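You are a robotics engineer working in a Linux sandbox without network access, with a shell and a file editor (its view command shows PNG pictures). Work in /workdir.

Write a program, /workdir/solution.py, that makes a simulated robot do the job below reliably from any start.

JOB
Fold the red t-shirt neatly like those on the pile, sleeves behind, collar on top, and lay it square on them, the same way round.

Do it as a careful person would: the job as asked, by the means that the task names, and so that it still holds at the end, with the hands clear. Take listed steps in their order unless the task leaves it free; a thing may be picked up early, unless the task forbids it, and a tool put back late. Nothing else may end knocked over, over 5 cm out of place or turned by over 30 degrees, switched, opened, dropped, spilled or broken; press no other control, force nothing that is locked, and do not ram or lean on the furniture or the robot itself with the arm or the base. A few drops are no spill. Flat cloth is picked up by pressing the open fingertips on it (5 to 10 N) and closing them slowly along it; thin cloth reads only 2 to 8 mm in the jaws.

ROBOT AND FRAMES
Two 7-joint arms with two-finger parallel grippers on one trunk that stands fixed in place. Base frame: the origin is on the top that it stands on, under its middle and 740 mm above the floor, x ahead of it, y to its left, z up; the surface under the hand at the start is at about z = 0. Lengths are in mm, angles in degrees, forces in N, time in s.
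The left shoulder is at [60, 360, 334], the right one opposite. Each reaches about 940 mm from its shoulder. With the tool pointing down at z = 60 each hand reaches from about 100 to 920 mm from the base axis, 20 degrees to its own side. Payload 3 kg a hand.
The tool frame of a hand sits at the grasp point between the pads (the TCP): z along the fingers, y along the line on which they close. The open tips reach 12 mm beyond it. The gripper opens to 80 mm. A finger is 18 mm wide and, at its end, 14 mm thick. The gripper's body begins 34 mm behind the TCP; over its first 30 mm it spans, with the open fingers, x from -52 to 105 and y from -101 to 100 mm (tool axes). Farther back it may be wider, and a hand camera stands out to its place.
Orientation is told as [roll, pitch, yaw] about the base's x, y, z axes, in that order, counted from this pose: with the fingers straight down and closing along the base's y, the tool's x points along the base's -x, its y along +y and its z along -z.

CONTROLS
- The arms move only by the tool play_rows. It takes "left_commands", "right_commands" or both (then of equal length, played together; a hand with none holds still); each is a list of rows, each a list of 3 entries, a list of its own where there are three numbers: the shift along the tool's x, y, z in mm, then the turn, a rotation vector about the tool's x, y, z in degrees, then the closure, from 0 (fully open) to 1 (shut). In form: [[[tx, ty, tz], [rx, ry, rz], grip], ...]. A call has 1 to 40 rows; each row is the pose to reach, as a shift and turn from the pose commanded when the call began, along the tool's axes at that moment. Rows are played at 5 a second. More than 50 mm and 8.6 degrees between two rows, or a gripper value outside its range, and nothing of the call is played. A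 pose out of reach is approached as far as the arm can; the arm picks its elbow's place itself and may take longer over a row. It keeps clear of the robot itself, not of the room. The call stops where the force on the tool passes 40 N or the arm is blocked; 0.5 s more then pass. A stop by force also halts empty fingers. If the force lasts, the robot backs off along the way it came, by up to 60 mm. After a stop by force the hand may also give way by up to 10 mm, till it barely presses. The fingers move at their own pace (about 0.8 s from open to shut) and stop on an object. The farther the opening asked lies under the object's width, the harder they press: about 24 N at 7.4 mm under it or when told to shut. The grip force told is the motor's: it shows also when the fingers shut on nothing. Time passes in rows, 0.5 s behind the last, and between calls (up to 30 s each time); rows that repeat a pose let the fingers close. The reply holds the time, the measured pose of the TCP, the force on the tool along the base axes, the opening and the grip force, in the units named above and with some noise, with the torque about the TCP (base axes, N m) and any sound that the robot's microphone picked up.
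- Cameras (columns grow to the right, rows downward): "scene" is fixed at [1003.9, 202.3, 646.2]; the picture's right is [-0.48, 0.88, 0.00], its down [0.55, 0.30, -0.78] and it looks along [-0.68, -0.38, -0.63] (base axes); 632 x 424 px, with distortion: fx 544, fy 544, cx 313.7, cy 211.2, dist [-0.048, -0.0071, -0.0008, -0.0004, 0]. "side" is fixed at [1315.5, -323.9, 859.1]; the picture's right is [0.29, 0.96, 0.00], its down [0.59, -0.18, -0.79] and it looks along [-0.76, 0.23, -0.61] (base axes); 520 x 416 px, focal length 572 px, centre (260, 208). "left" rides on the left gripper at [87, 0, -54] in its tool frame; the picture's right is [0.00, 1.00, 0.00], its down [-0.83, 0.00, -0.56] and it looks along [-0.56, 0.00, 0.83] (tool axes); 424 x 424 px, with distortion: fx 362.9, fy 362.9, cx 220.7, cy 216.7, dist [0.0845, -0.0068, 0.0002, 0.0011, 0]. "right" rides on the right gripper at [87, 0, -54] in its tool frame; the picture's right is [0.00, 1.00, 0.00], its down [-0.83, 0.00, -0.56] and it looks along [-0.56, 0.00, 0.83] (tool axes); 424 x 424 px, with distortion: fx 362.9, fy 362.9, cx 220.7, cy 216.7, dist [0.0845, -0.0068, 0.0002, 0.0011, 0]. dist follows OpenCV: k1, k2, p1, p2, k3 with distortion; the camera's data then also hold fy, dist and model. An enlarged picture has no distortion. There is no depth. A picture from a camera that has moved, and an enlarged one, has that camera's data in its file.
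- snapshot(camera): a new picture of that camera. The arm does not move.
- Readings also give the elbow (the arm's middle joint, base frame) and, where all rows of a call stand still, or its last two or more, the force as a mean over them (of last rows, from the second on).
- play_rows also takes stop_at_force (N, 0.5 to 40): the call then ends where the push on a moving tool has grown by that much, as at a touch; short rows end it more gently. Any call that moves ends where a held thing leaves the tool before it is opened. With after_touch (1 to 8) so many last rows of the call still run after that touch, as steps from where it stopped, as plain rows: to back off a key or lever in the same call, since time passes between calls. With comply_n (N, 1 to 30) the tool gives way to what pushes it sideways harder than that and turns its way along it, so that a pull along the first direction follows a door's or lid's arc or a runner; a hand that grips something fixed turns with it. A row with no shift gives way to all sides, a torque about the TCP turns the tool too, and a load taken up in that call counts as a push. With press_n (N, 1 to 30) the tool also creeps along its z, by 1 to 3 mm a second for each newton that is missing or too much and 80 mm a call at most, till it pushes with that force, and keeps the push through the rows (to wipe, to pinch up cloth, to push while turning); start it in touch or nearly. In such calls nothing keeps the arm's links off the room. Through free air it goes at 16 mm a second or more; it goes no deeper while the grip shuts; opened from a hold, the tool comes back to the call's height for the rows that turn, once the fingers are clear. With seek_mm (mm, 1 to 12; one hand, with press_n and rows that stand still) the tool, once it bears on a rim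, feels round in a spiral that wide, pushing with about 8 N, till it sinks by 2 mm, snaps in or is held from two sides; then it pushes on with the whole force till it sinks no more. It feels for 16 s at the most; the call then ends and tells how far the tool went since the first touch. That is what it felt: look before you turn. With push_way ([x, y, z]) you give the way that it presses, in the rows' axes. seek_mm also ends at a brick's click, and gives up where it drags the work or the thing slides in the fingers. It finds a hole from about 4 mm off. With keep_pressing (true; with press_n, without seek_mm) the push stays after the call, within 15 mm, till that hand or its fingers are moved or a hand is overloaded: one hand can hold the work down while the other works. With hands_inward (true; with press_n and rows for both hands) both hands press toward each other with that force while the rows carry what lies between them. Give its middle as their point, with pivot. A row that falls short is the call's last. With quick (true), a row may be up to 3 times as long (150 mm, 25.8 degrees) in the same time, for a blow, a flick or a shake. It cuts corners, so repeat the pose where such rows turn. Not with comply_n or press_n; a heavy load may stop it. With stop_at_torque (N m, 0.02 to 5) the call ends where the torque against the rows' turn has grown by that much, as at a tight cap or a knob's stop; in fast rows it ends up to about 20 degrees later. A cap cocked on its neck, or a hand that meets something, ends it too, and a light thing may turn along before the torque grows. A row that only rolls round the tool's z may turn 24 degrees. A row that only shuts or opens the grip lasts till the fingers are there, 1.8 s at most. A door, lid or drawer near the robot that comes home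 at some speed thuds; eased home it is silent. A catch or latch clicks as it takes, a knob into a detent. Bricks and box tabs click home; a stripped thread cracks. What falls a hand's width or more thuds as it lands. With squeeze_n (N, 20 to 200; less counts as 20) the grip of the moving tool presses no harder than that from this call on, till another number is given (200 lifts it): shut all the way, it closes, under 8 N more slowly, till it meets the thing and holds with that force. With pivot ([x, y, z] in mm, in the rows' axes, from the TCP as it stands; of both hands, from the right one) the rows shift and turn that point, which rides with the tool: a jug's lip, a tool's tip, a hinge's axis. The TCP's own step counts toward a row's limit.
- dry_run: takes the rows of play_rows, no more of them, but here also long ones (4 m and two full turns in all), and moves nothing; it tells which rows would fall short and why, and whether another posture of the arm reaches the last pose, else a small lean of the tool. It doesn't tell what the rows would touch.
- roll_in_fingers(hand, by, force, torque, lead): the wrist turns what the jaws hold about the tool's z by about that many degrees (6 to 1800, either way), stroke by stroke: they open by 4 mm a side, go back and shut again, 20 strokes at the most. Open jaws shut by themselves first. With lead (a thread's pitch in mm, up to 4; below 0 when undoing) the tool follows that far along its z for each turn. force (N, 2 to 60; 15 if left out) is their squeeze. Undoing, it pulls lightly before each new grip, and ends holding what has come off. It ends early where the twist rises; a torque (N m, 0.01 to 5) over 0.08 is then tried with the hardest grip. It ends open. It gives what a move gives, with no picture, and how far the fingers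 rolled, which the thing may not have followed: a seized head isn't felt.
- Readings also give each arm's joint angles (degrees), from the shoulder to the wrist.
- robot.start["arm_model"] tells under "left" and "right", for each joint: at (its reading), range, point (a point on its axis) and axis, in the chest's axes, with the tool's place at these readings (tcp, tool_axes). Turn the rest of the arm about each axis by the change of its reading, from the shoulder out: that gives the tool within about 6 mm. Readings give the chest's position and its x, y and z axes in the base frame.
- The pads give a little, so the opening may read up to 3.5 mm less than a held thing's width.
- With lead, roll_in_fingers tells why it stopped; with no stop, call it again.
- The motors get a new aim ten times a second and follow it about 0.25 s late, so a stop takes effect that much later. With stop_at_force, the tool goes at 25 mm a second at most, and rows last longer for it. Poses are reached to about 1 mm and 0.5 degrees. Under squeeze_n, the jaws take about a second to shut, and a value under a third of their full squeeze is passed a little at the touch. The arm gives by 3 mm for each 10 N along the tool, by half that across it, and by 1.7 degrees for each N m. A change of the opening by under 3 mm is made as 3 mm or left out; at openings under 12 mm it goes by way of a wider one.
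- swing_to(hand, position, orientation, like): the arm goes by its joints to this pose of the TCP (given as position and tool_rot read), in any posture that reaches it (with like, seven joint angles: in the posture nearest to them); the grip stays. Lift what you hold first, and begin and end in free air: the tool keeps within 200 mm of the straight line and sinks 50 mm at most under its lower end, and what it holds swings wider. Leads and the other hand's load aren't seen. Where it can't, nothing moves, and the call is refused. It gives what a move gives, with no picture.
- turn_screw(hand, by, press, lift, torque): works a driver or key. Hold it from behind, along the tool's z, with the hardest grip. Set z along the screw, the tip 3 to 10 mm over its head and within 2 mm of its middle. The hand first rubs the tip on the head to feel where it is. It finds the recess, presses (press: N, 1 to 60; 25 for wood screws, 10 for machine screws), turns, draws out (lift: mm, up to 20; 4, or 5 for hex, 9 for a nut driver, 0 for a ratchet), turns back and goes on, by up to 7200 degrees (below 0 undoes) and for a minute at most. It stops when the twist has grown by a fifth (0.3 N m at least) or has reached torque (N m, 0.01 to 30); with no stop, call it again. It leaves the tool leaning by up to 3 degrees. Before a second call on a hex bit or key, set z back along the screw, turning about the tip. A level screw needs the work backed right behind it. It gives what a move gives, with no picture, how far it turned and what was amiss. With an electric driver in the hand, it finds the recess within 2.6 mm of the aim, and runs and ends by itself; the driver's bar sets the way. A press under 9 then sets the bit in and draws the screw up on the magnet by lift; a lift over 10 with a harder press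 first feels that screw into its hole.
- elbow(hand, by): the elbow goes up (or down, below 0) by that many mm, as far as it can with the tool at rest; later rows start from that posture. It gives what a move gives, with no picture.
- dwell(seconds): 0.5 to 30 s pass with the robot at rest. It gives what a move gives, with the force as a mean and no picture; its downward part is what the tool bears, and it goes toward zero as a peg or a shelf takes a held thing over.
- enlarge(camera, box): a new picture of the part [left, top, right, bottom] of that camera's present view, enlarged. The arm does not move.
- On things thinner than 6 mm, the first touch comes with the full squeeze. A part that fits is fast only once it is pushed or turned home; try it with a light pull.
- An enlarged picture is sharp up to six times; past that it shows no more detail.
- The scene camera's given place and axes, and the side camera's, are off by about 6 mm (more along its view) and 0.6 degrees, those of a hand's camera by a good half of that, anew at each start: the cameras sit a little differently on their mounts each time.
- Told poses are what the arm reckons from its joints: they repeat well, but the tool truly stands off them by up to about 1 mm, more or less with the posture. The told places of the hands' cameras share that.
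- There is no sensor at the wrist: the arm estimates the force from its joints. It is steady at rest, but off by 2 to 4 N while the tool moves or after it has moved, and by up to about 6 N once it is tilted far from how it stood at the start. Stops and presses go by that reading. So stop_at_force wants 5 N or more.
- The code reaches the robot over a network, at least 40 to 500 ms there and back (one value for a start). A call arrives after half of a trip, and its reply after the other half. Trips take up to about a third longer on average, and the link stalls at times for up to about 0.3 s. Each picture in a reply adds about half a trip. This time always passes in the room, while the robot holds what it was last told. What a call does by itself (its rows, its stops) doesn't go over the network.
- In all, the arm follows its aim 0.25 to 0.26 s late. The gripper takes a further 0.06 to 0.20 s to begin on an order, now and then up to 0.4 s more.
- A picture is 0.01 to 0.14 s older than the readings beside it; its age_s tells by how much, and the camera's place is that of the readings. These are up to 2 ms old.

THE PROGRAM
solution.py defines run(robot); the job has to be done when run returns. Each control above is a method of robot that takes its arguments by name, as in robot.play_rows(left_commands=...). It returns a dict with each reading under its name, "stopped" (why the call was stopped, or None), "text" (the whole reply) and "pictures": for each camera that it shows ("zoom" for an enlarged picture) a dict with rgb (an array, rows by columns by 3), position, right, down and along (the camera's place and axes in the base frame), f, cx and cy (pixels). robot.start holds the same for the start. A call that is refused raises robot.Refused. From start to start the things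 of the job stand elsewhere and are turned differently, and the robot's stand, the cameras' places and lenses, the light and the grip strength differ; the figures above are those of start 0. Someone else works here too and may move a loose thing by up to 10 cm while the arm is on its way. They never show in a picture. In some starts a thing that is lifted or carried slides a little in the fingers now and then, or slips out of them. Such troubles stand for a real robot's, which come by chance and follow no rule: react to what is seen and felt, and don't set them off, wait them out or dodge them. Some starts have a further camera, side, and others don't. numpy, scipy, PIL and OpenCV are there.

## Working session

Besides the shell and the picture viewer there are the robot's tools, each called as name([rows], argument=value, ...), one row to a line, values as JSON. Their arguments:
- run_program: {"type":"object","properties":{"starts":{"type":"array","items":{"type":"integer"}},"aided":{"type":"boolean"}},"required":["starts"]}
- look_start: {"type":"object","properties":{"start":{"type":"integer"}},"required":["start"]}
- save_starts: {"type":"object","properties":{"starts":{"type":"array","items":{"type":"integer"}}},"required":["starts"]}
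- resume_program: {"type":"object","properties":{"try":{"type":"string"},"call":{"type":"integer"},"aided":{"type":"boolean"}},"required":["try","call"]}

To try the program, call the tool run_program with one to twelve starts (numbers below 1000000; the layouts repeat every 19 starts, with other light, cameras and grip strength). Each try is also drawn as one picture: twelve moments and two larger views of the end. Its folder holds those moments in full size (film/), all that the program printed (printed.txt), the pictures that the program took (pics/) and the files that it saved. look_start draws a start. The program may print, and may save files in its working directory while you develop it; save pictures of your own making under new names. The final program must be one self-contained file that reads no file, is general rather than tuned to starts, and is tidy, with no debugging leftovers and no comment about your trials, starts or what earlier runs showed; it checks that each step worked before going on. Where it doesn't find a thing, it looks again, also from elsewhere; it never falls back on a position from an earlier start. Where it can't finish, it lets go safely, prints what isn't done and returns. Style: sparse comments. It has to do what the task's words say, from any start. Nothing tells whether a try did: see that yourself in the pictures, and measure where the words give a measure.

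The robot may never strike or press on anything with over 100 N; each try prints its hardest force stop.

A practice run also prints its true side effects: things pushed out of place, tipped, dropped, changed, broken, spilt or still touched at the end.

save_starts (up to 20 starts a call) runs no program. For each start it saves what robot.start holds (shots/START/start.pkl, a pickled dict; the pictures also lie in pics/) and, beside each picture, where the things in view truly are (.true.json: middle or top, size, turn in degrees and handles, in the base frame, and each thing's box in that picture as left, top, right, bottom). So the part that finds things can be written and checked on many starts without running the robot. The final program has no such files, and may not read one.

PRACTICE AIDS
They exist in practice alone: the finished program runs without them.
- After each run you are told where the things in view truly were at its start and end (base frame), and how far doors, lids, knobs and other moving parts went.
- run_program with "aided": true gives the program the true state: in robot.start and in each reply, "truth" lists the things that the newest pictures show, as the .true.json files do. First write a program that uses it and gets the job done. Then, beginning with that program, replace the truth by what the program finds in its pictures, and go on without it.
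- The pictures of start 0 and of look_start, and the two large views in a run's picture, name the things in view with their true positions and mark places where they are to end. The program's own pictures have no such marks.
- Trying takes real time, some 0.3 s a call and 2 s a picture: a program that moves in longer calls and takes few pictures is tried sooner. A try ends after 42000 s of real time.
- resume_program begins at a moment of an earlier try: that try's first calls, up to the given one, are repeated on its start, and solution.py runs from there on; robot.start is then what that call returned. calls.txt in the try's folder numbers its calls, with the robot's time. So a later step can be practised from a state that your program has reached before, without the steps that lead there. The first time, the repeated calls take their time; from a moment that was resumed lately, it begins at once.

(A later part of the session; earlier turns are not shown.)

View /workdir/w/all_scene.png

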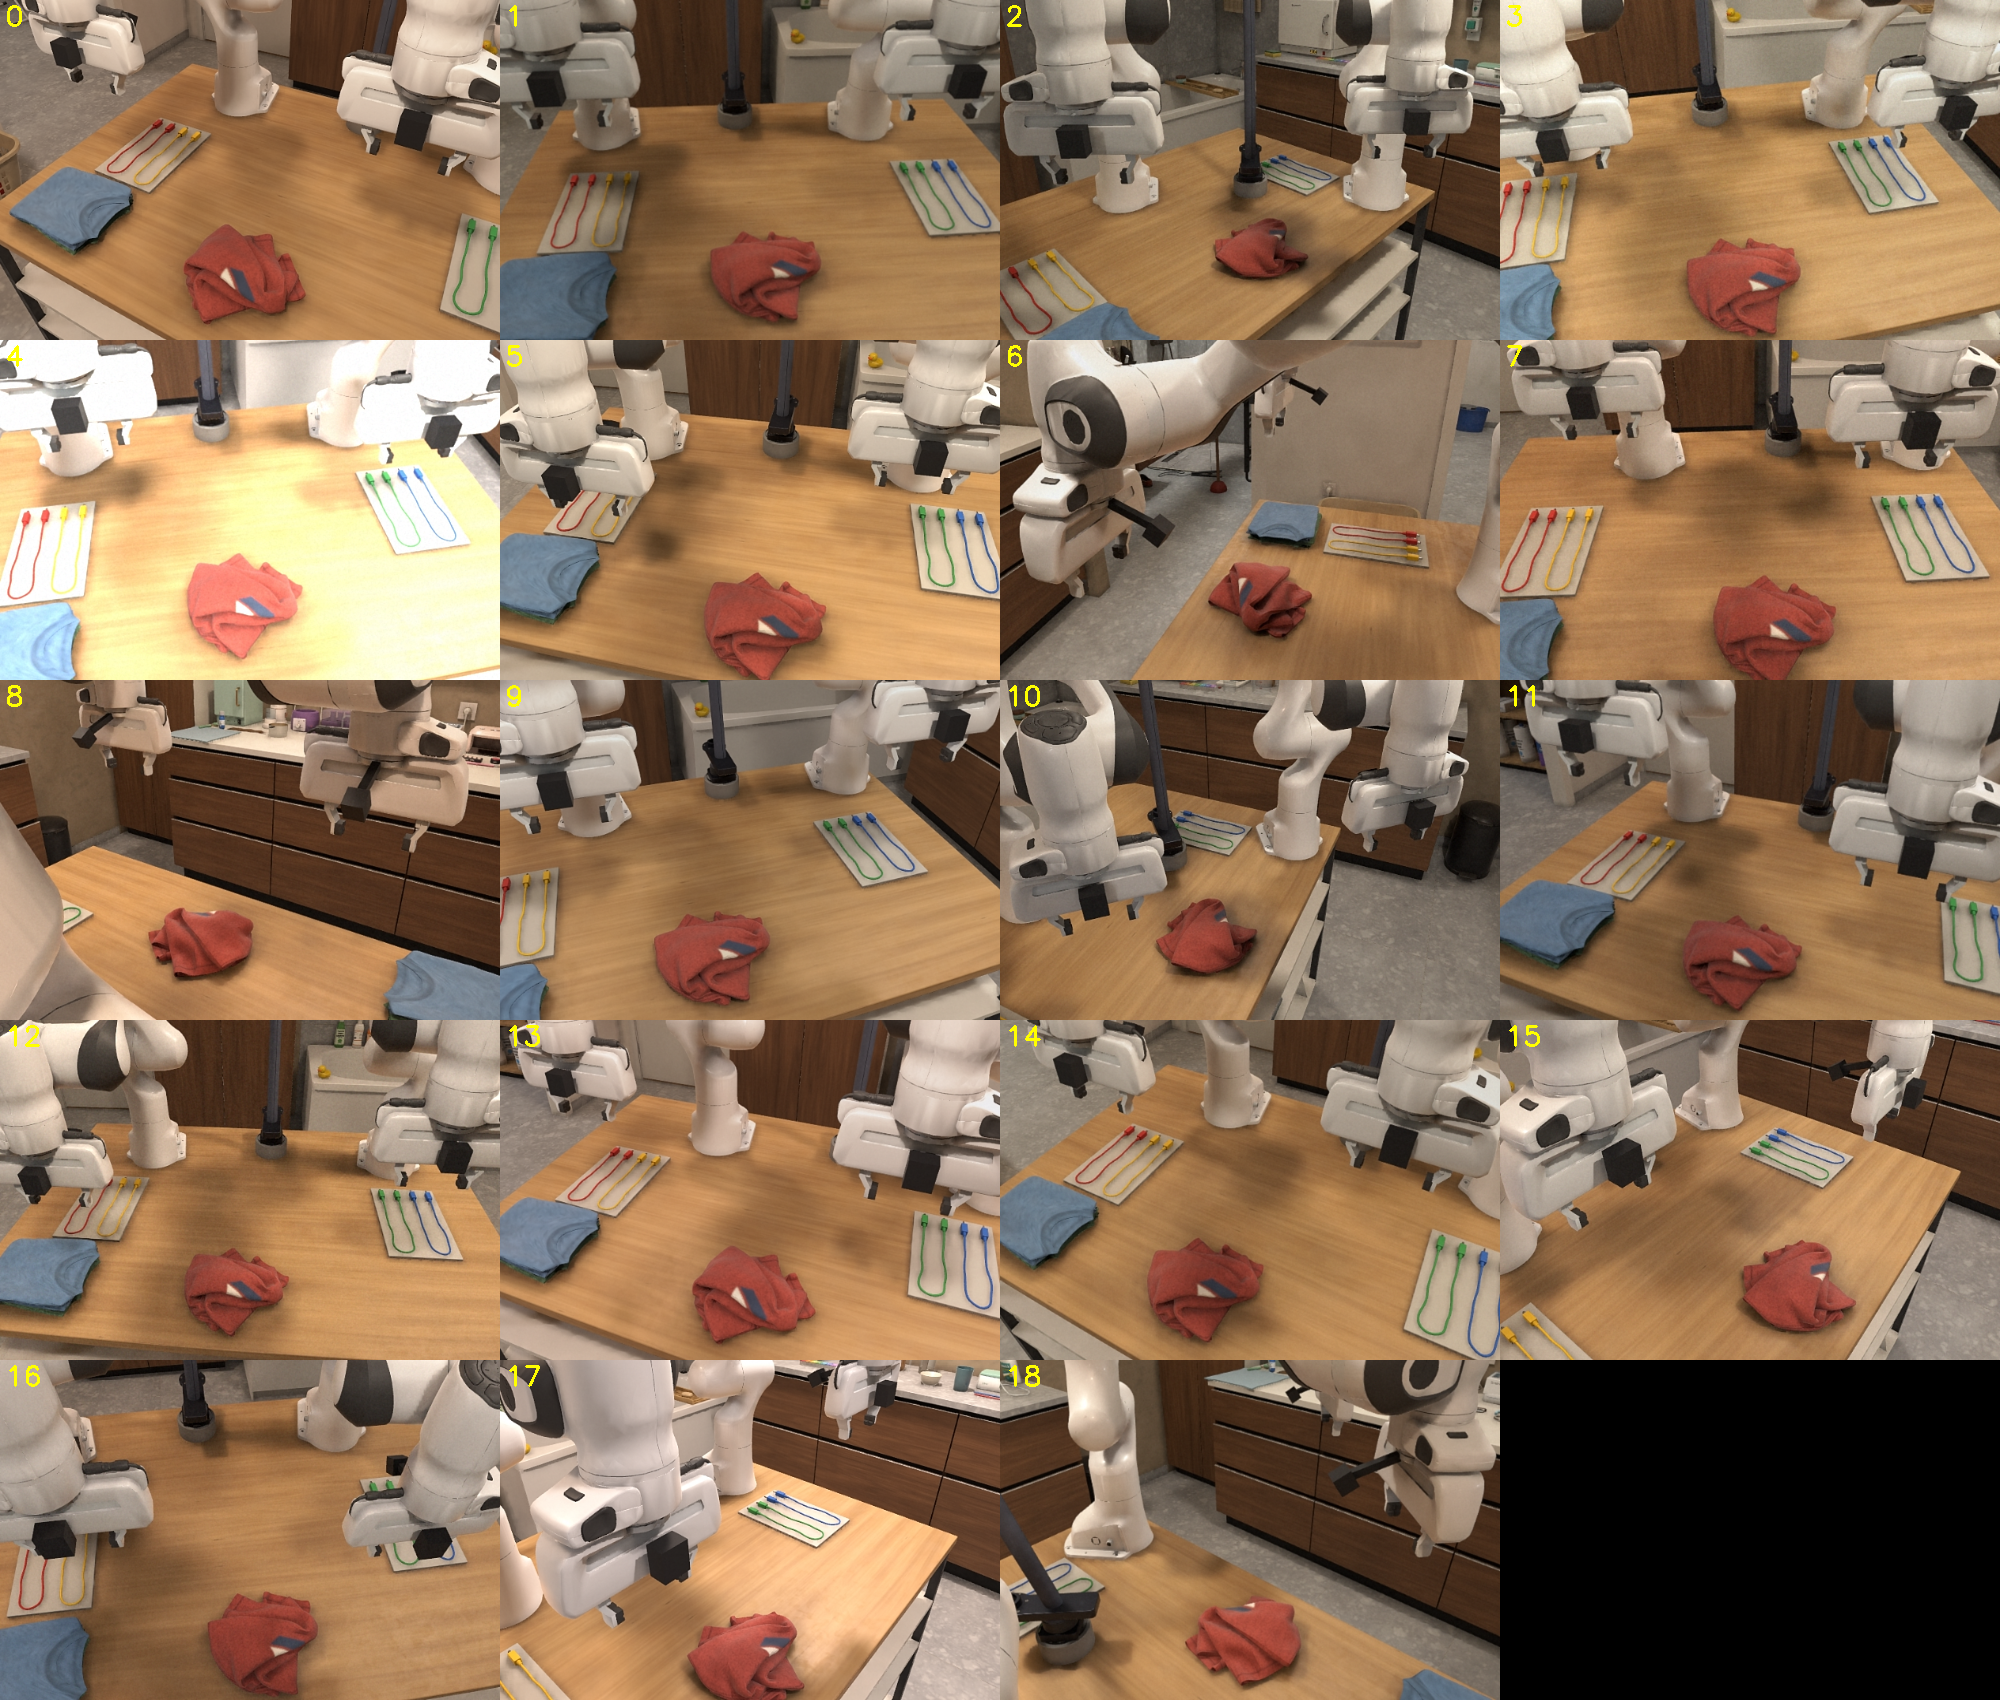

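View /workdir/w/all_side.png

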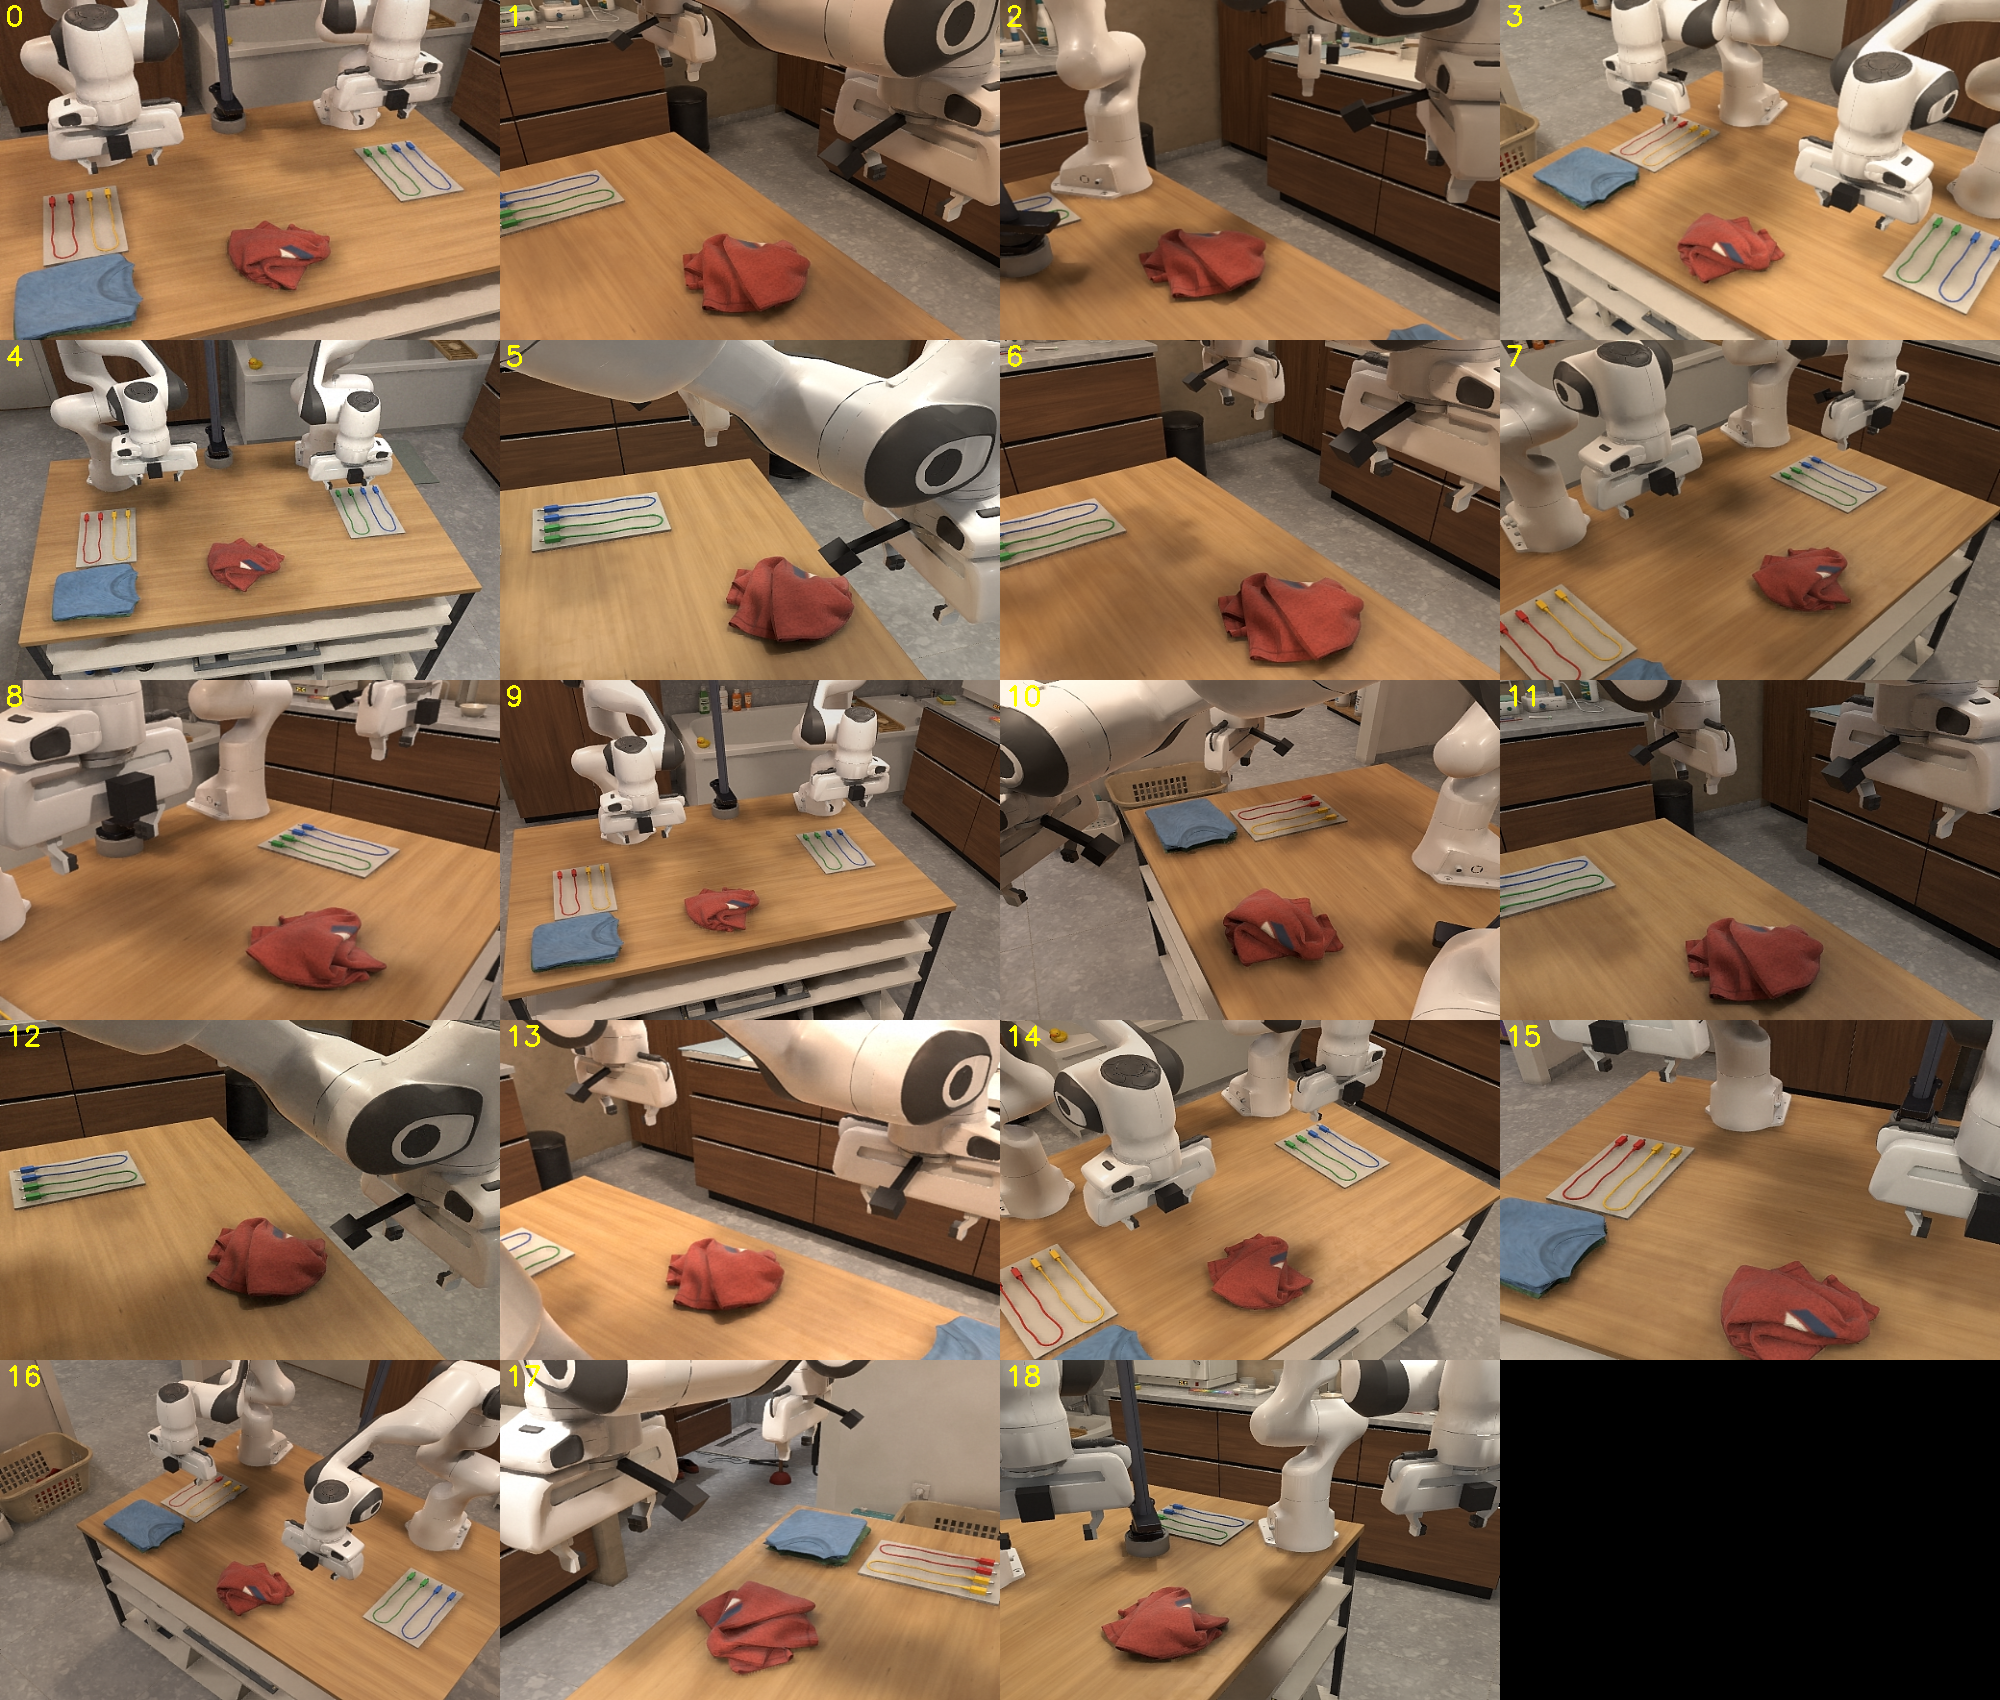

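```bash
free -g; pip list 2>/dev/null; which gcc g++ cc clang
```

```text
               total        used        free      shared  buff/cache   available
Mem:               3           0           3           0           0           3
Swap:              0           0           0which: no gcc in (/usr/local/sbin:/usr/local/bin:/usr/sbin:/usr/bin:/sbin:/bin)
which: no g++ in (/usr/local/sbin:/usr/local/bin:/usr/sbin:/usr/bin:/sbin:/bin)
which: no cc in (/usr/local/sbin:/usr/local/bin:/usr/sbin:/usr/bin:/sbin:/bin)
which: no clang in (/usr/local/sbin:/usr/local/bin:/usr/sbin:/usr/bin:/sbin:/bin)
```

```bash
cd /workdir && mkdir -p src && cat > src/base.py <<'E'
import time
import numpy as np
import cv2
from scipy.spatial.transform import Rotation, Slerp

DOWN = np.diag([-1.0, 1.0, -1.0])
HANDS = ("left", "right")


def rot(roll=0.0, pitch=0.0, yaw=0.0):
    return Rotation.from_euler("xyz", [roll, pitch, yaw], degrees=True).as_matrix() @ DOWN


class Arms:
    def __init__(self, robot):
        self.robot = robot
        self.last = robot.start
        self.p, self.R, self.g = {}, {}, {}
        self.sync()
        for h in HANDS:
            w = self.last[h + "_grip_width"]
            self.g[h] = 1.0 if self.last[h + "_grip_force"] > 5 else float(np.clip(1 - w / 80, 0, 1))

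    def sync(self, hands=HANDS):
        for h in hands:
            self.p[h] = np.array(self.last[h + "_position"], float)
            self.R[h] = rot(*self.last[h + "_tool_rot"])

    def play(self, paths, **kw):
        n = max(len(v) for v in paths.values())
        paths = {h: list(v) + [v[-1]] * (n - len(v)) for h, v in paths.items()}
        for i in range(0, n, 40):
            cmd = {}
            for h, path in paths.items():
                R0, p0 = self.R[h], self.p[h]
                cmd[h + "_commands"] = [
                    [(R0.T @ (p - p0)).tolist(), Rotation.from_matrix(R0.T @ R).as_rotvec(degrees=True).tolist(), float(g)]
                    for p, R, g in path[i:i + 40]]
            self.last = self.robot.play_rows(**cmd, **kw)
            for h, path in paths.items():
                self.p[h], self.R[h], self.g[h] = path[min(i + 40, n) - 1]
            if self.last["stopped"] or "press_n" in kw:
                self.sync(paths)
                if self.last["stopped"]:
                    break
        return self.last

    def line(self, h, p=None, R=None, g=None, n=None, step=45.0):
        p = self.p[h] if p is None else np.array(p, float)
        R = self.R[h] if R is None else R
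        g = self.g[h] if g is None else g
        ang = np.degrees(Rotation.from_matrix(self.R[h].T @ R).magnitude())
        n = n or int(max(1, np.ceil(np.linalg.norm(p - self.p[h]) / step), np.ceil(ang / 8.0)))
        sl = Slerp([0, 1], Rotation.from_matrix([self.R[h], R]))
        return [(self.p[h] + (p - self.p[h]) * t, sl(t).as_matrix(), g) for t in np.arange(1, n + 1) / n]

    def move(self, step=45.0, opts=None, **goals):
        n = max(len(self.line(h, *g, step=step)) for h, g in goals.items())
        return self.play({h: self.line(h, *g, n=n) for h, g in goals.items()}, **(opts or {}))
E
cat > src/exp.py <<'E'

import os, pickle
def show(tag, r, t0):
    print('=====', tag, 'real', round(time.time() - t0, 1))
    print(r['text'])
    print({k: v['rgb'].shape for k, v in r.get('pictures', {}).items()})
    print([t for t in r.get('truth', []) if 'red t' in t['name']] if isinstance(r.get('truth'), list) else r.get('truth'))

def run(robot):
    t0 = time.time()
    print(os.getcwd(), [m for m in dir(robot) if m[0] != '_'])
    a = Arms(robot)
    show('start', robot.start, t0)
    r = a.move(left=([400, 0, 560], rot(0, 34, 0)), right=([500, -440, 400], rot(0, 34, 0)))
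    show('move', r, t0)
    r = robot.snapshot(camera='left'); show('snap', r, t0)
    r = robot.snapshot(camera='right'); show('snap', r, t0)
    r = robot.enlarge(camera='left', box=[100, 230, 280, 410]); show('zoom', r, t0)
    r = a.move(left=([400, 350, 400], rot(0, 0, 0)), right=([596, -58, 100], rot(0, 0, 0)))
    show('move', r, t0)
    r = a.move(right=([596, -58, 8],), opts=dict(stop_at_force=6))
    show('down', r, t0)
    r = a.play({'right': [(a.p['right'], a.R['right'], g) for g in np.linspace(0.1, 1, 10)]}, press_n=6)
    show('shut', r, t0)
    r = a.move(right=([450, -58, 650],))
    show('up', r, t0)
    r = robot.snapshot(camera='scene'); show('snap', r, t0)
E
cat src/base.py src/exp.py > solution.py
```

```text
(no output)
```

run_program(starts=[0], aided=true)

```text
start 0: the program ran to its end; ended at 17 s after 9 calls; force stops 0; side effects: kid tee is still touched; picture: runs/002_start0/film.png
truly, at the start (base frame, mm): small red t-shirt middle [596.0, -58.0, 22.0], its own corners (two of the hem, then the upper outer ends) [[541.0, -66.0, 3.0], [601.0, -54.0, 2.0], [610.0, -127.0, 1.0], [586.0, 64.0, 2.0]], the middle of its top edge [650.0, -38.0, 2.0], 22% lying open; folded blue t-shirt middle [618.0, -447.0, 31.0], turned 1.0 degrees; folded green t-shirt middle [615.0, -449.0, 10.0], turned -1.0 degrees; green lead middle [395.0, 328.0, 11.0]; yellow lead middle [395.0, -388.0, 11.0]; red lead middle [395.0, -472.0, 11.0]; lead board middle [365.0, 370.0, 4.0], turned -90.0 degrees; cable board middle [365.0, -430.0, 4.0], turned -90.0 degrees; blue lead middle [395.0, 412.0, 11.0]; green plug middle [274.0, 307.0, 15.0], turned -90.0 degrees; green plug middle [274.0, 349.0, 15.0], turned -90.0 degrees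; yellow plug middle [274.0, -367.0, 15.0], turned -90.0 degrees; blue plug middle [272.0, 391.0, 15.0], turned -90.0 degrees; yellow plug middle [274.0, -409.0, 15.0], turned -90.0 degrees
truly, at the end (base frame, mm): small red t-shirt middle [457.0, -61.0, 544.0], its own corners (two of the hem, then the upper outer ends) [[344.0, -80.0, 479.0], [433.0, -53.0, 515.0], [426.0, -79.0, 465.0], [488.0, -21.0, 357.0]], the middle of its top edge [496.0, -74.0, 463.0], 14% lying open; green lead middle [395.0, 328.0, 11.0]; blue lead middle [395.0, 412.0, 11.0]; lead board middle [365.0, 370.0, 4.0], turned -90.0 degrees; green plug middle [274.0, 349.0, 15.0], turned -90.0 degrees; blue plug middle [272.0, 391.0, 15.0], turned -90.0 degrees; green plug middle [274.0, 307.0, 15.0], turned -90.0 degrees; blue plug middle [272.0, 433.0, 15.0], turned -90.0 degrees
torque: [0.09, 0.05, -0.14]
left_grip_width: 79.9
left_grip_force: 0.1
left_joint angles: [10.4, -40.4, -7.1, 145.3, -4.8, 74.8, 6.2]
left_elbow: [-77.9, 396.0, 628.0]
right_position: [596.7, -57.0, 27.1]
right_tool_rot: [-0.1, -0.4, 0.3]
right_ft_force: [1.6, 0.0, 5.0]
right_mean force: [1.42, 0.39, 5.26]
right_ft_torque: [0.04, 0.06, -0.01]
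right_grip_width: 10.4
right_grip_force: 23.3
right_joint angles: [23.8, 39.6, 5.5, 110.6, -7.6, 29.7, 34.4]
right_elbow: [299.1, -246.0, 525.1]
right joints allow a turn about the tool's z of: [120.0, -270.0]
chest position: [0.0, -0.1, 333.8]
chest axes: [[1.0, 0.0, 0.0001], [0.0, 1.0, 0.0], [-0.0001, 0.0, 1.0]]
{}
[{'name': 'small red t-shirt', 'centre': [596.0, -57.0, 15.0], 'corners': [[709.0, -60.0, 10.0], [577.0, 68.0, 4.0], [483.0, -43.0, 17.0], [601.0, -147.0, 2.0]], 'top_z': 52.0, 'own_corners': [[530.0, -59.0, 2.0], [603.0, -53.0, 1.0], [609.0, -127.0, 1.0], [588.0, 62.0, 1.0]], 'lies_open': 0.2, 'neck': [653.0, -35.0, 2.0]}]
===== up real 142.6
clock: 17.1
left_position: [400.1, 349.9, 400.4]
left_tool_rot: [0.0, -0.1, -0.1]
left_ft_force: [-0.1, -0.6, 1.0]
left_ft_torque: [0.11, -0.01, -0.16]
left_grip_width: 79.9
left_grip_force: 0.1
left_joint angles: [10.4, -40.4, -7.1, 145.3, -4.8, 74.8, 6.2]
left_elbow: [-77.9, 396.0, 628.0]
right_position: [453.3, -59.8, 647.9]
right_tool_rot: [-0.2, -0.2, 0.2]
right_ft_force: [-0.2, 1.0, -1.5]
right_ft_torque: [-0.04, -0.12, 0.11]
right_grip_width: 10.0
right_grip_force: 22.3
right_joint angles: [24.0, -2.4, 12.9, 73.6, 0.3, 108.7, 36.8]
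right_elbow: [114.0, -315.9, 653.0]
right joints allow a turn about the tool's z of: [80.0, -240.0]
chest position: [0.0, -0.1, 333.8]
chest axes: [[1.0, 0.0, 0.0], [0.0, 1.0, 0.0], [0.0, 0.0, 1.0]]
{}
[{'name': 'small red t-shirt', 'centre': [456.0, -61.0, 544.0], 'corners': [[560.0, -89.0, 448.0], [510.0, 32.0, 436.0], [344.0, -83.0, 489.0], [466.0, -160.0, 505.0]], 'top_z': 667.0, 'own_corners': [[349.0, -85.0, 478.0], [433.0, -52.0, 515.0], [426.0, -80.0, 465.0], [480.0, -18.0, 357.0]], 'lies_open': 0.13, 'neck': [492.0, -75.0, 462.0]}]
===== snap real 144.8
taken
{'scene': (424, 632, 3)}
[{'name': 'small red t-shirt', 'centre': [457.0, -61.0, 544.0], 'corners': [[564.0, -84.0, 449.0], [510.0, 34.0, 436.0], [342.0, -80.0, 490.0], [465.0, -161.0, 505.0]], 'top_z': 667.0, 'own_corners': [[345.0, -82.0, 479.0], [433.0, -53.0, 515.0], [426.0, -80.0, 465.0], [486.0, -20.0, 357.0]], 'lies_open': 0.14, 'neck': [494.0, -75.0, 463.0]}]
```

```bash
cd /workdir; ls -R runs | head -50; cat runs/002_start0/calls.txt; grep -A3 ===== runs/002_start0/printed.txt | cut -c1-250; head -3 runs/002_start0/printed.txt; grep -A22 "== down" runs/002_start0/printed.txt
```

```text
runs:
002_start0

runs/002_start0:
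calls.txt
film
film.png
pics
printed.txt
solution.py

runs/002_start0/film:
00_0s.png
01_0s.png
02_6s.png
03_6s.png
04_6s.png
05_13s.png
06_13s.png
07_17s.png
08_17s.png
09_17s.png
10_17s.png
11_17s.png

runs/002_start0/pics:
000_left.json
000_left.png
000_right.json
000_right.png
000_scene.json
000_scene.png
000_side.json
000_side.png
002_left.json
002_left.png
003_right.json
003_right.png
004_zoom.json
004_zoom.png
011_scene.json
011_scene.png
1 2.3 s play_rows
2 2.4 s snapshot
3 2.6 s snapshot
4 2.7 s enlarge
5 6.0 s play_rows
6 9.9 s play_rows
7 13.3 s play_rows
8 17.1 s play_rows
9 17.1 s snapshot
===== start real 0.0
clock: 0.0
left_position: [522.0, 170.1, 312.7]
left_tool_rot: [0.0, 0.0, 0.0]
--
===== move real 2.8
clock: 2.3
left_position: [399.6, 0.1, 559.3]
left_tool_rot: [0.2, 34.0, -0.1]
--
===== snap real 3.5
taken
{'left': (424, 424, 3)}
[{'name': 'small red t-shirt', 'centre': [596.0, -58.0, 22.0], 'corners': [[707.0, -59.0, 11.0], [576.0, 69.0, 5.0], [485.0, -44.0, 15.0], [572.0, -151.0, 17.0]], 'top_z': 65.0, 'own_corners': [[541.0, -66.0, 3.0], [601.0, -54.0, 2.0], [610.0, -127.0
===== snap real 4.2
taken
{'right': (424, 424, 3)}
[{'name': 'small red t-shirt', 'centre': [596.0, -58.0, 22.0], 'corners': [[707.0, -59.0, 11.0], [576.0, 69.0, 5.0], [485.0, -44.0, 15.0], [572.0, -151.0, 17.0]], 'top_z': 65.0, 'own_corners': [[541.0, -66.0, 3.0], [601.0, -54.0, 2.0], [610.0, -127.0
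===== zoom real 4.7
2.37 times; it has an f, cx and cy of its own
{'zoom': (424, 424, 3)}
[{'name': 'small red t-shirt', 'centre': [596.0, -58.0, 22.0], 'corners': [[707.0, -59.0, 11.0], [576.0, 69.0, 5.0], [485.0, -44.0, 15.0], [572.0, -151.0, 17.0]], 'top_z': 65.0, 'own_corners': [[541.0, -66.0, 3.0], [601.0, -54.0, 2.0], [610.0, -127.0
===== move real 8.7
clock: 6.0
left_position: [400.0, 350.3, 400.2]
left_tool_rot: [0.0, -0.1, -0.1]
--
===== down real 42.2
clock: 9.9
left_position: [400.1, 349.9, 400.3]
left_tool_rot: [0.0, -0.1, -0.1]
--
===== shut real 94.0
clock: 13.3
left_position: [400.0, 349.9, 400.4]
left_tool_rot: [0.0, -0.1, -0.1]
--
===== up real 142.6
clock: 17.1
left_position: [400.1, 349.9, 400.4]
left_tool_rot: [0.0, -0.1, -0.1]
--
===== snap real 144.8
taken
{'scene': (424, 632, 3)}
[{'name': 'small red t-shirt', 'centre': [457.0, -61.0, 544.0], 'corners': [[564.0, -84.0, 449.0], [510.0, 34.0, 436.0], [342.0, -80.0, 490.0], [465.0, -161.0, 505.0]], 'top_z': 667.0, 'own_corners': [[345.0, -82.0, 479.0], [433.0, -53.0, 515.0], [42
/workdir/runs/002_start0 ['Refused', 'start']
===== start real 0.0
clock: 0.0
===== down real 42.2
clock: 9.9
left_position: [400.1, 349.9, 400.3]
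left_tool_rot: [0.0, -0.1, -0.1]
left_ft_force: [0.0, -0.1, 0.5]
left_ft_torque: [0.09, 0.04, -0.14]
left_grip_width: 79.9
left_grip_force: 0.0
left_joint angles: [10.4, -40.4, -7.1, 145.3, -4.8, 74.8, 6.2]
left_elbow: [-77.9, 396.0, 628.0]
right_position: [596.9, -57.5, 29.9]
right_tool_rot: [0.1, -0.1, -0.2]
right_ft_force: [0.6, -1.1, 2.2]
right_ft_torque: [0.09, -0.03, 0.01]
right_grip_width: 79.9
right_grip_force: 0.1
right_joint angles: [23.4, 39.3, 5.8, 110.6, -7.2, 30.2, 34.3]
right_elbow: [299.0, -247.9, 526.1]
right joints allow a turn about the tool's z of: [120.0, -270.0]
chest position: [0.0, -0.1, 333.8]
chest axes: [[1.0, 0.0, 0.0001], [0.0, 1.0, 0.0], [-0.0001, 0.0, 1.0]]
stopped in row 3 (right hand): the force on the tool changed by as much as was asked; the commanded pose now lies on the row's line, as far along as the tool got
{}
```

View /workdir/runs/002_start0/film.png

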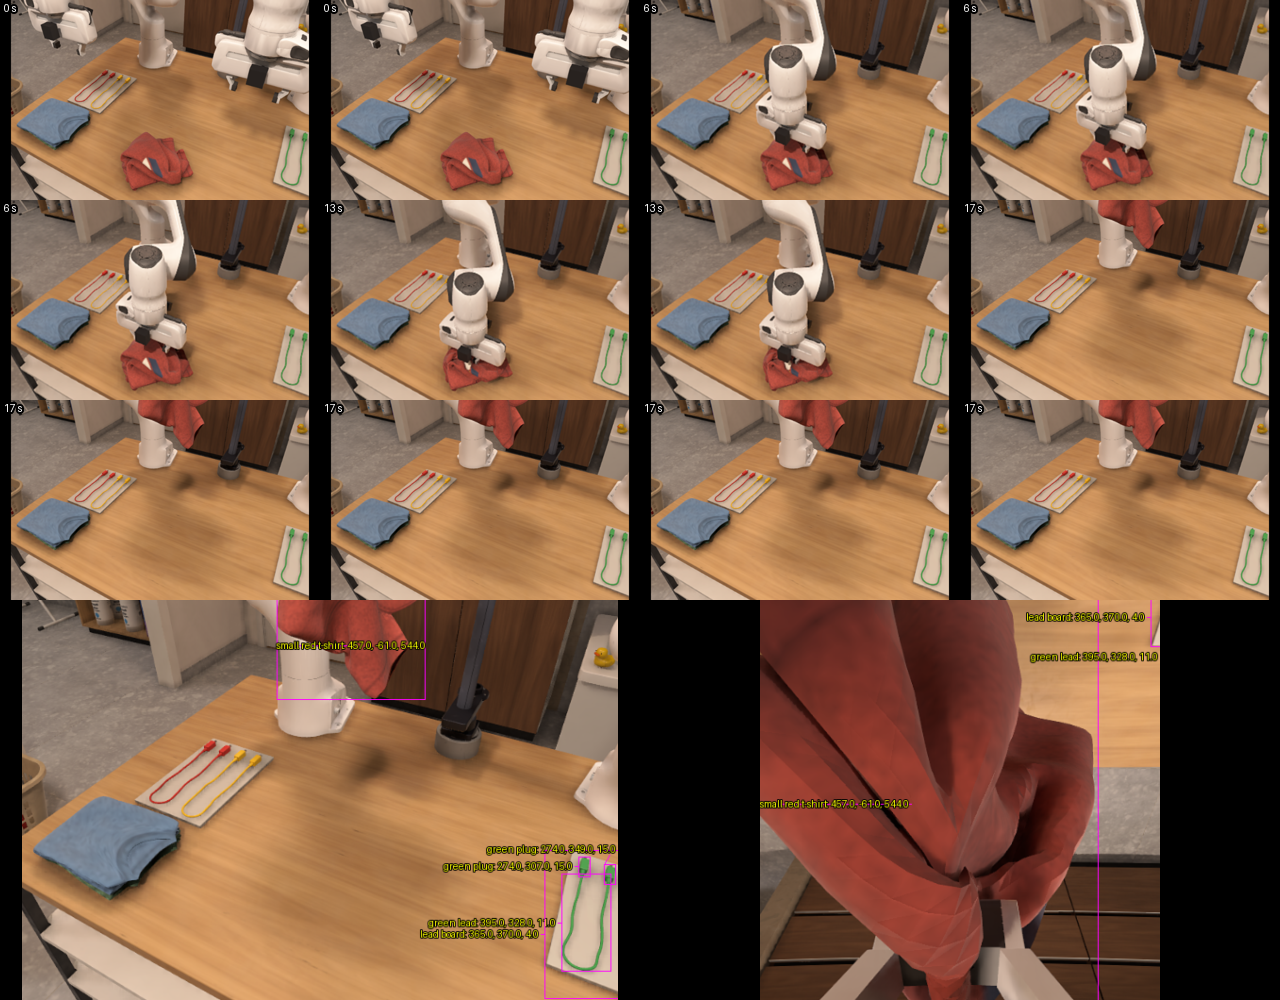

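```bash
cd /workdir && python3 -c "
import cv2,numpy as np
d='runs/002_start0/pics/'
cv2.imwrite('w/a.png',cv2.resize(np.hstack([cv2.imread(d+n) for n in ['002_left.png','003_right.png','004_zoom.png']]),None,fx=1.4,fy=1.4,interpolation=cv2.INTER_CUBIC))
"; cat runs/002_start0/pics/004_zoom.json;  cat runs/002_start0/pics/002_left.json
```

```text
{"position": [358.6, 0.3, 651.2], "right": [0.0021, 1.0, 0.0033], "down": [1.0, -0.0021, 0.002], "along": [0.002, 0.0033, -1.0], "f": 860.3, "cx": 283.7, "cy": -27.7, "age_s": 0.029}{"position": [358.4, 0.2, 651.1], "right": [0.0025, 1.0, 0.0037], "down": [1.0, -0.0026, 0.003], "along": [0.003, 0.0037, -1.0], "f": 362.9, "cx": 220.7, "cy": 216.7, "fy": 362.9, "dist": [0.0845, -0.0068, 0.0002, 0.0011, 0], "model": "radial", "age_s": 0.03}
```

View /workdir/w/a.png

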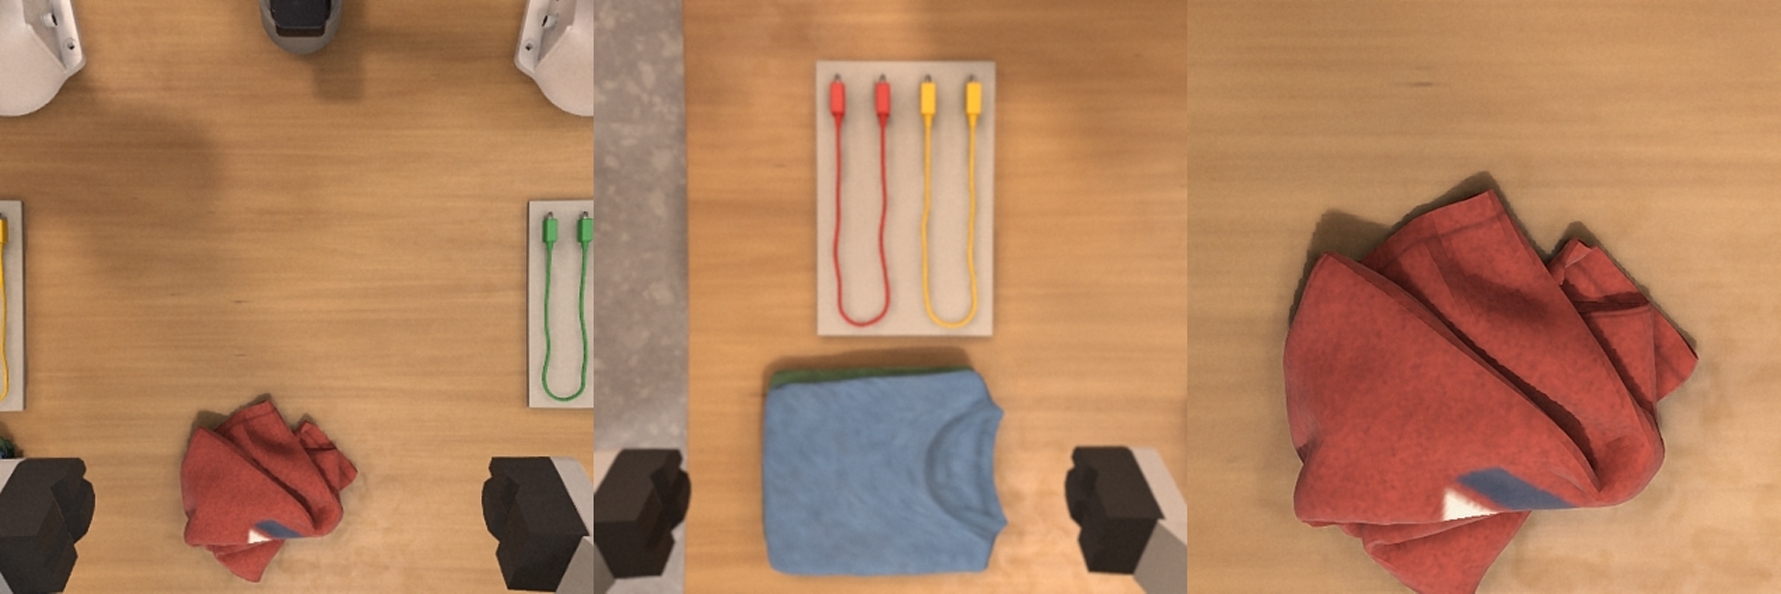

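```bash
cd /workdir && cat > src/vis.py <<'E'


def project(pic, pts):
    d = np.asarray(pts, float) - np.asarray(pic["position"])
    z = d @ np.asarray(pic["along"])
    z = np.where(z > 1, z, np.nan)
    x, y = d @ np.asarray(pic["right"]) / z, d @ np.asarray(pic["down"]) / z
    if pic.get("dist") is not None:
        k1, k2, p1, p2, k3 = pic["dist"]
        r = x * x + y * y
        r = np.where(r < 1.5, r, np.nan)
        k = 1 + r * (k1 + r * (k2 + r * k3))
        x, y = x * k + 2 * p1 * x * y + p2 * (r + 2 * x * x), y * k + p1 * (r + 2 * y * y) + 2 * p2 * x * y
    return np.stack([pic["f"] * x + pic["cx"], pic.get("fy", pic["f"]) * y + pic["cy"]], -1)


X0, Y0, NX, NY = -100, -800, 1100, 1600


def ortho(pic, z=0.0):
    gx, gy = np.mgrid[X0:X0 + NX, Y0:Y0 + NY].astype(np.float32)
    uv = np.nan_to_num(project(pic, np.dstack([gx, gy, np.full_like(gx, z)])), nan=-9).astype(np.float32) - 0.5
    return cv2.remap(np.ascontiguousarray(pic["rgb"]), uv[..., 0], uv[..., 1], cv2.INTER_LINEAR)


def redness(rgb):
    r, g, b = np.moveaxis(np.log(rgb.astype(np.float32) + 8), -1, 0)
    return (r - g) - (g - b)


def shirt_mask(img):
    from scipy import ndimage as ndi
    m = (redness(img) > 0.3).astype(np.uint8)
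    m = cv2.morphologyEx(m, cv2.MORPH_OPEN, np.ones((5, 5), np.uint8))
    n, lab, st, _ = cv2.connectedComponentsWithStats(m)
    return ndi.binary_fill_holes(lab == 1 + np.argmax(st[1:, 4]))
E
cat > src/exp.py <<'E'

import os, pickle
T0 = time.time()
def tru(r):
    t = [t for t in r.get('truth', []) if 'red t' in t['name']]
    return t[0] if t else None
def show(tag, r):
    t = tru(r) or {}
    print('==', tag, 'real', round(time.time() - T0), time.strftime('%X'), 'clock', r.get('clock'), r['stopped'], [(h, r.get(h + '_position'), r.get(h + '_grip_width'), r.get(h + '_ft_force')) for h in HANDS], t.get('own_corners'), t.get('neck'), t.get('lies_open'), flush=True)

def pinch(a, h, xy, yaw, w=40):
    g0 = 1 - w / 80
    a.move(**{h: ([*xy, 90], rot(0, 0, yaw), g0)})
    show('down', a.move(step=25, **{h: ([*xy, 16],)}))
    show('shut', a.play({h: [(a.p[h], a.R[h], g) for g in [g0] * 3 + list(np.linspace(g0, 1, 6)[1:])]}, press_n=6))

def run(robot):
    s = int(os.getcwd().split('start')[-1])
    a = Arms(robot)
    t = tru(robot.start)
    c = np.array(t['centre'][:2])
    k = {0: 0, 1: 1, 3: 2, 4: 3}[s]
    q = np.array(t['corners'][k][:2])
    d = (q - c) / np.linalg.norm(q - c)
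    yaw = (np.degrees(np.arctan2(d[1], d[0])) + 90) % 180 - 90
    y0 = {0: -30, 1: 70, 3: -30, 4: 20}[s]
    a.move(left=([450, 480, 300], rot(0, -56, -90)))
    pinch(a, 'right', q - 25 * d, yaw)
    a.move(right=([*(q - 25 * d), 150],))
    show('up', a.move(right=([450, y0, 720], rot(0, 0, 0))))
    show('snap', robot.snapshot(camera='left'))
    show('snap', robot.snapshot(camera='side'))
    show('dw', robot.dwell(seconds=0.5))
    show('dw', robot.dwell(seconds=0.5))
    r = robot.snapshot(camera='left'); show('snap', r)
E
cat src/base.py src/vis.py src/exp.py > solution.py
```

```text
(no output)
```

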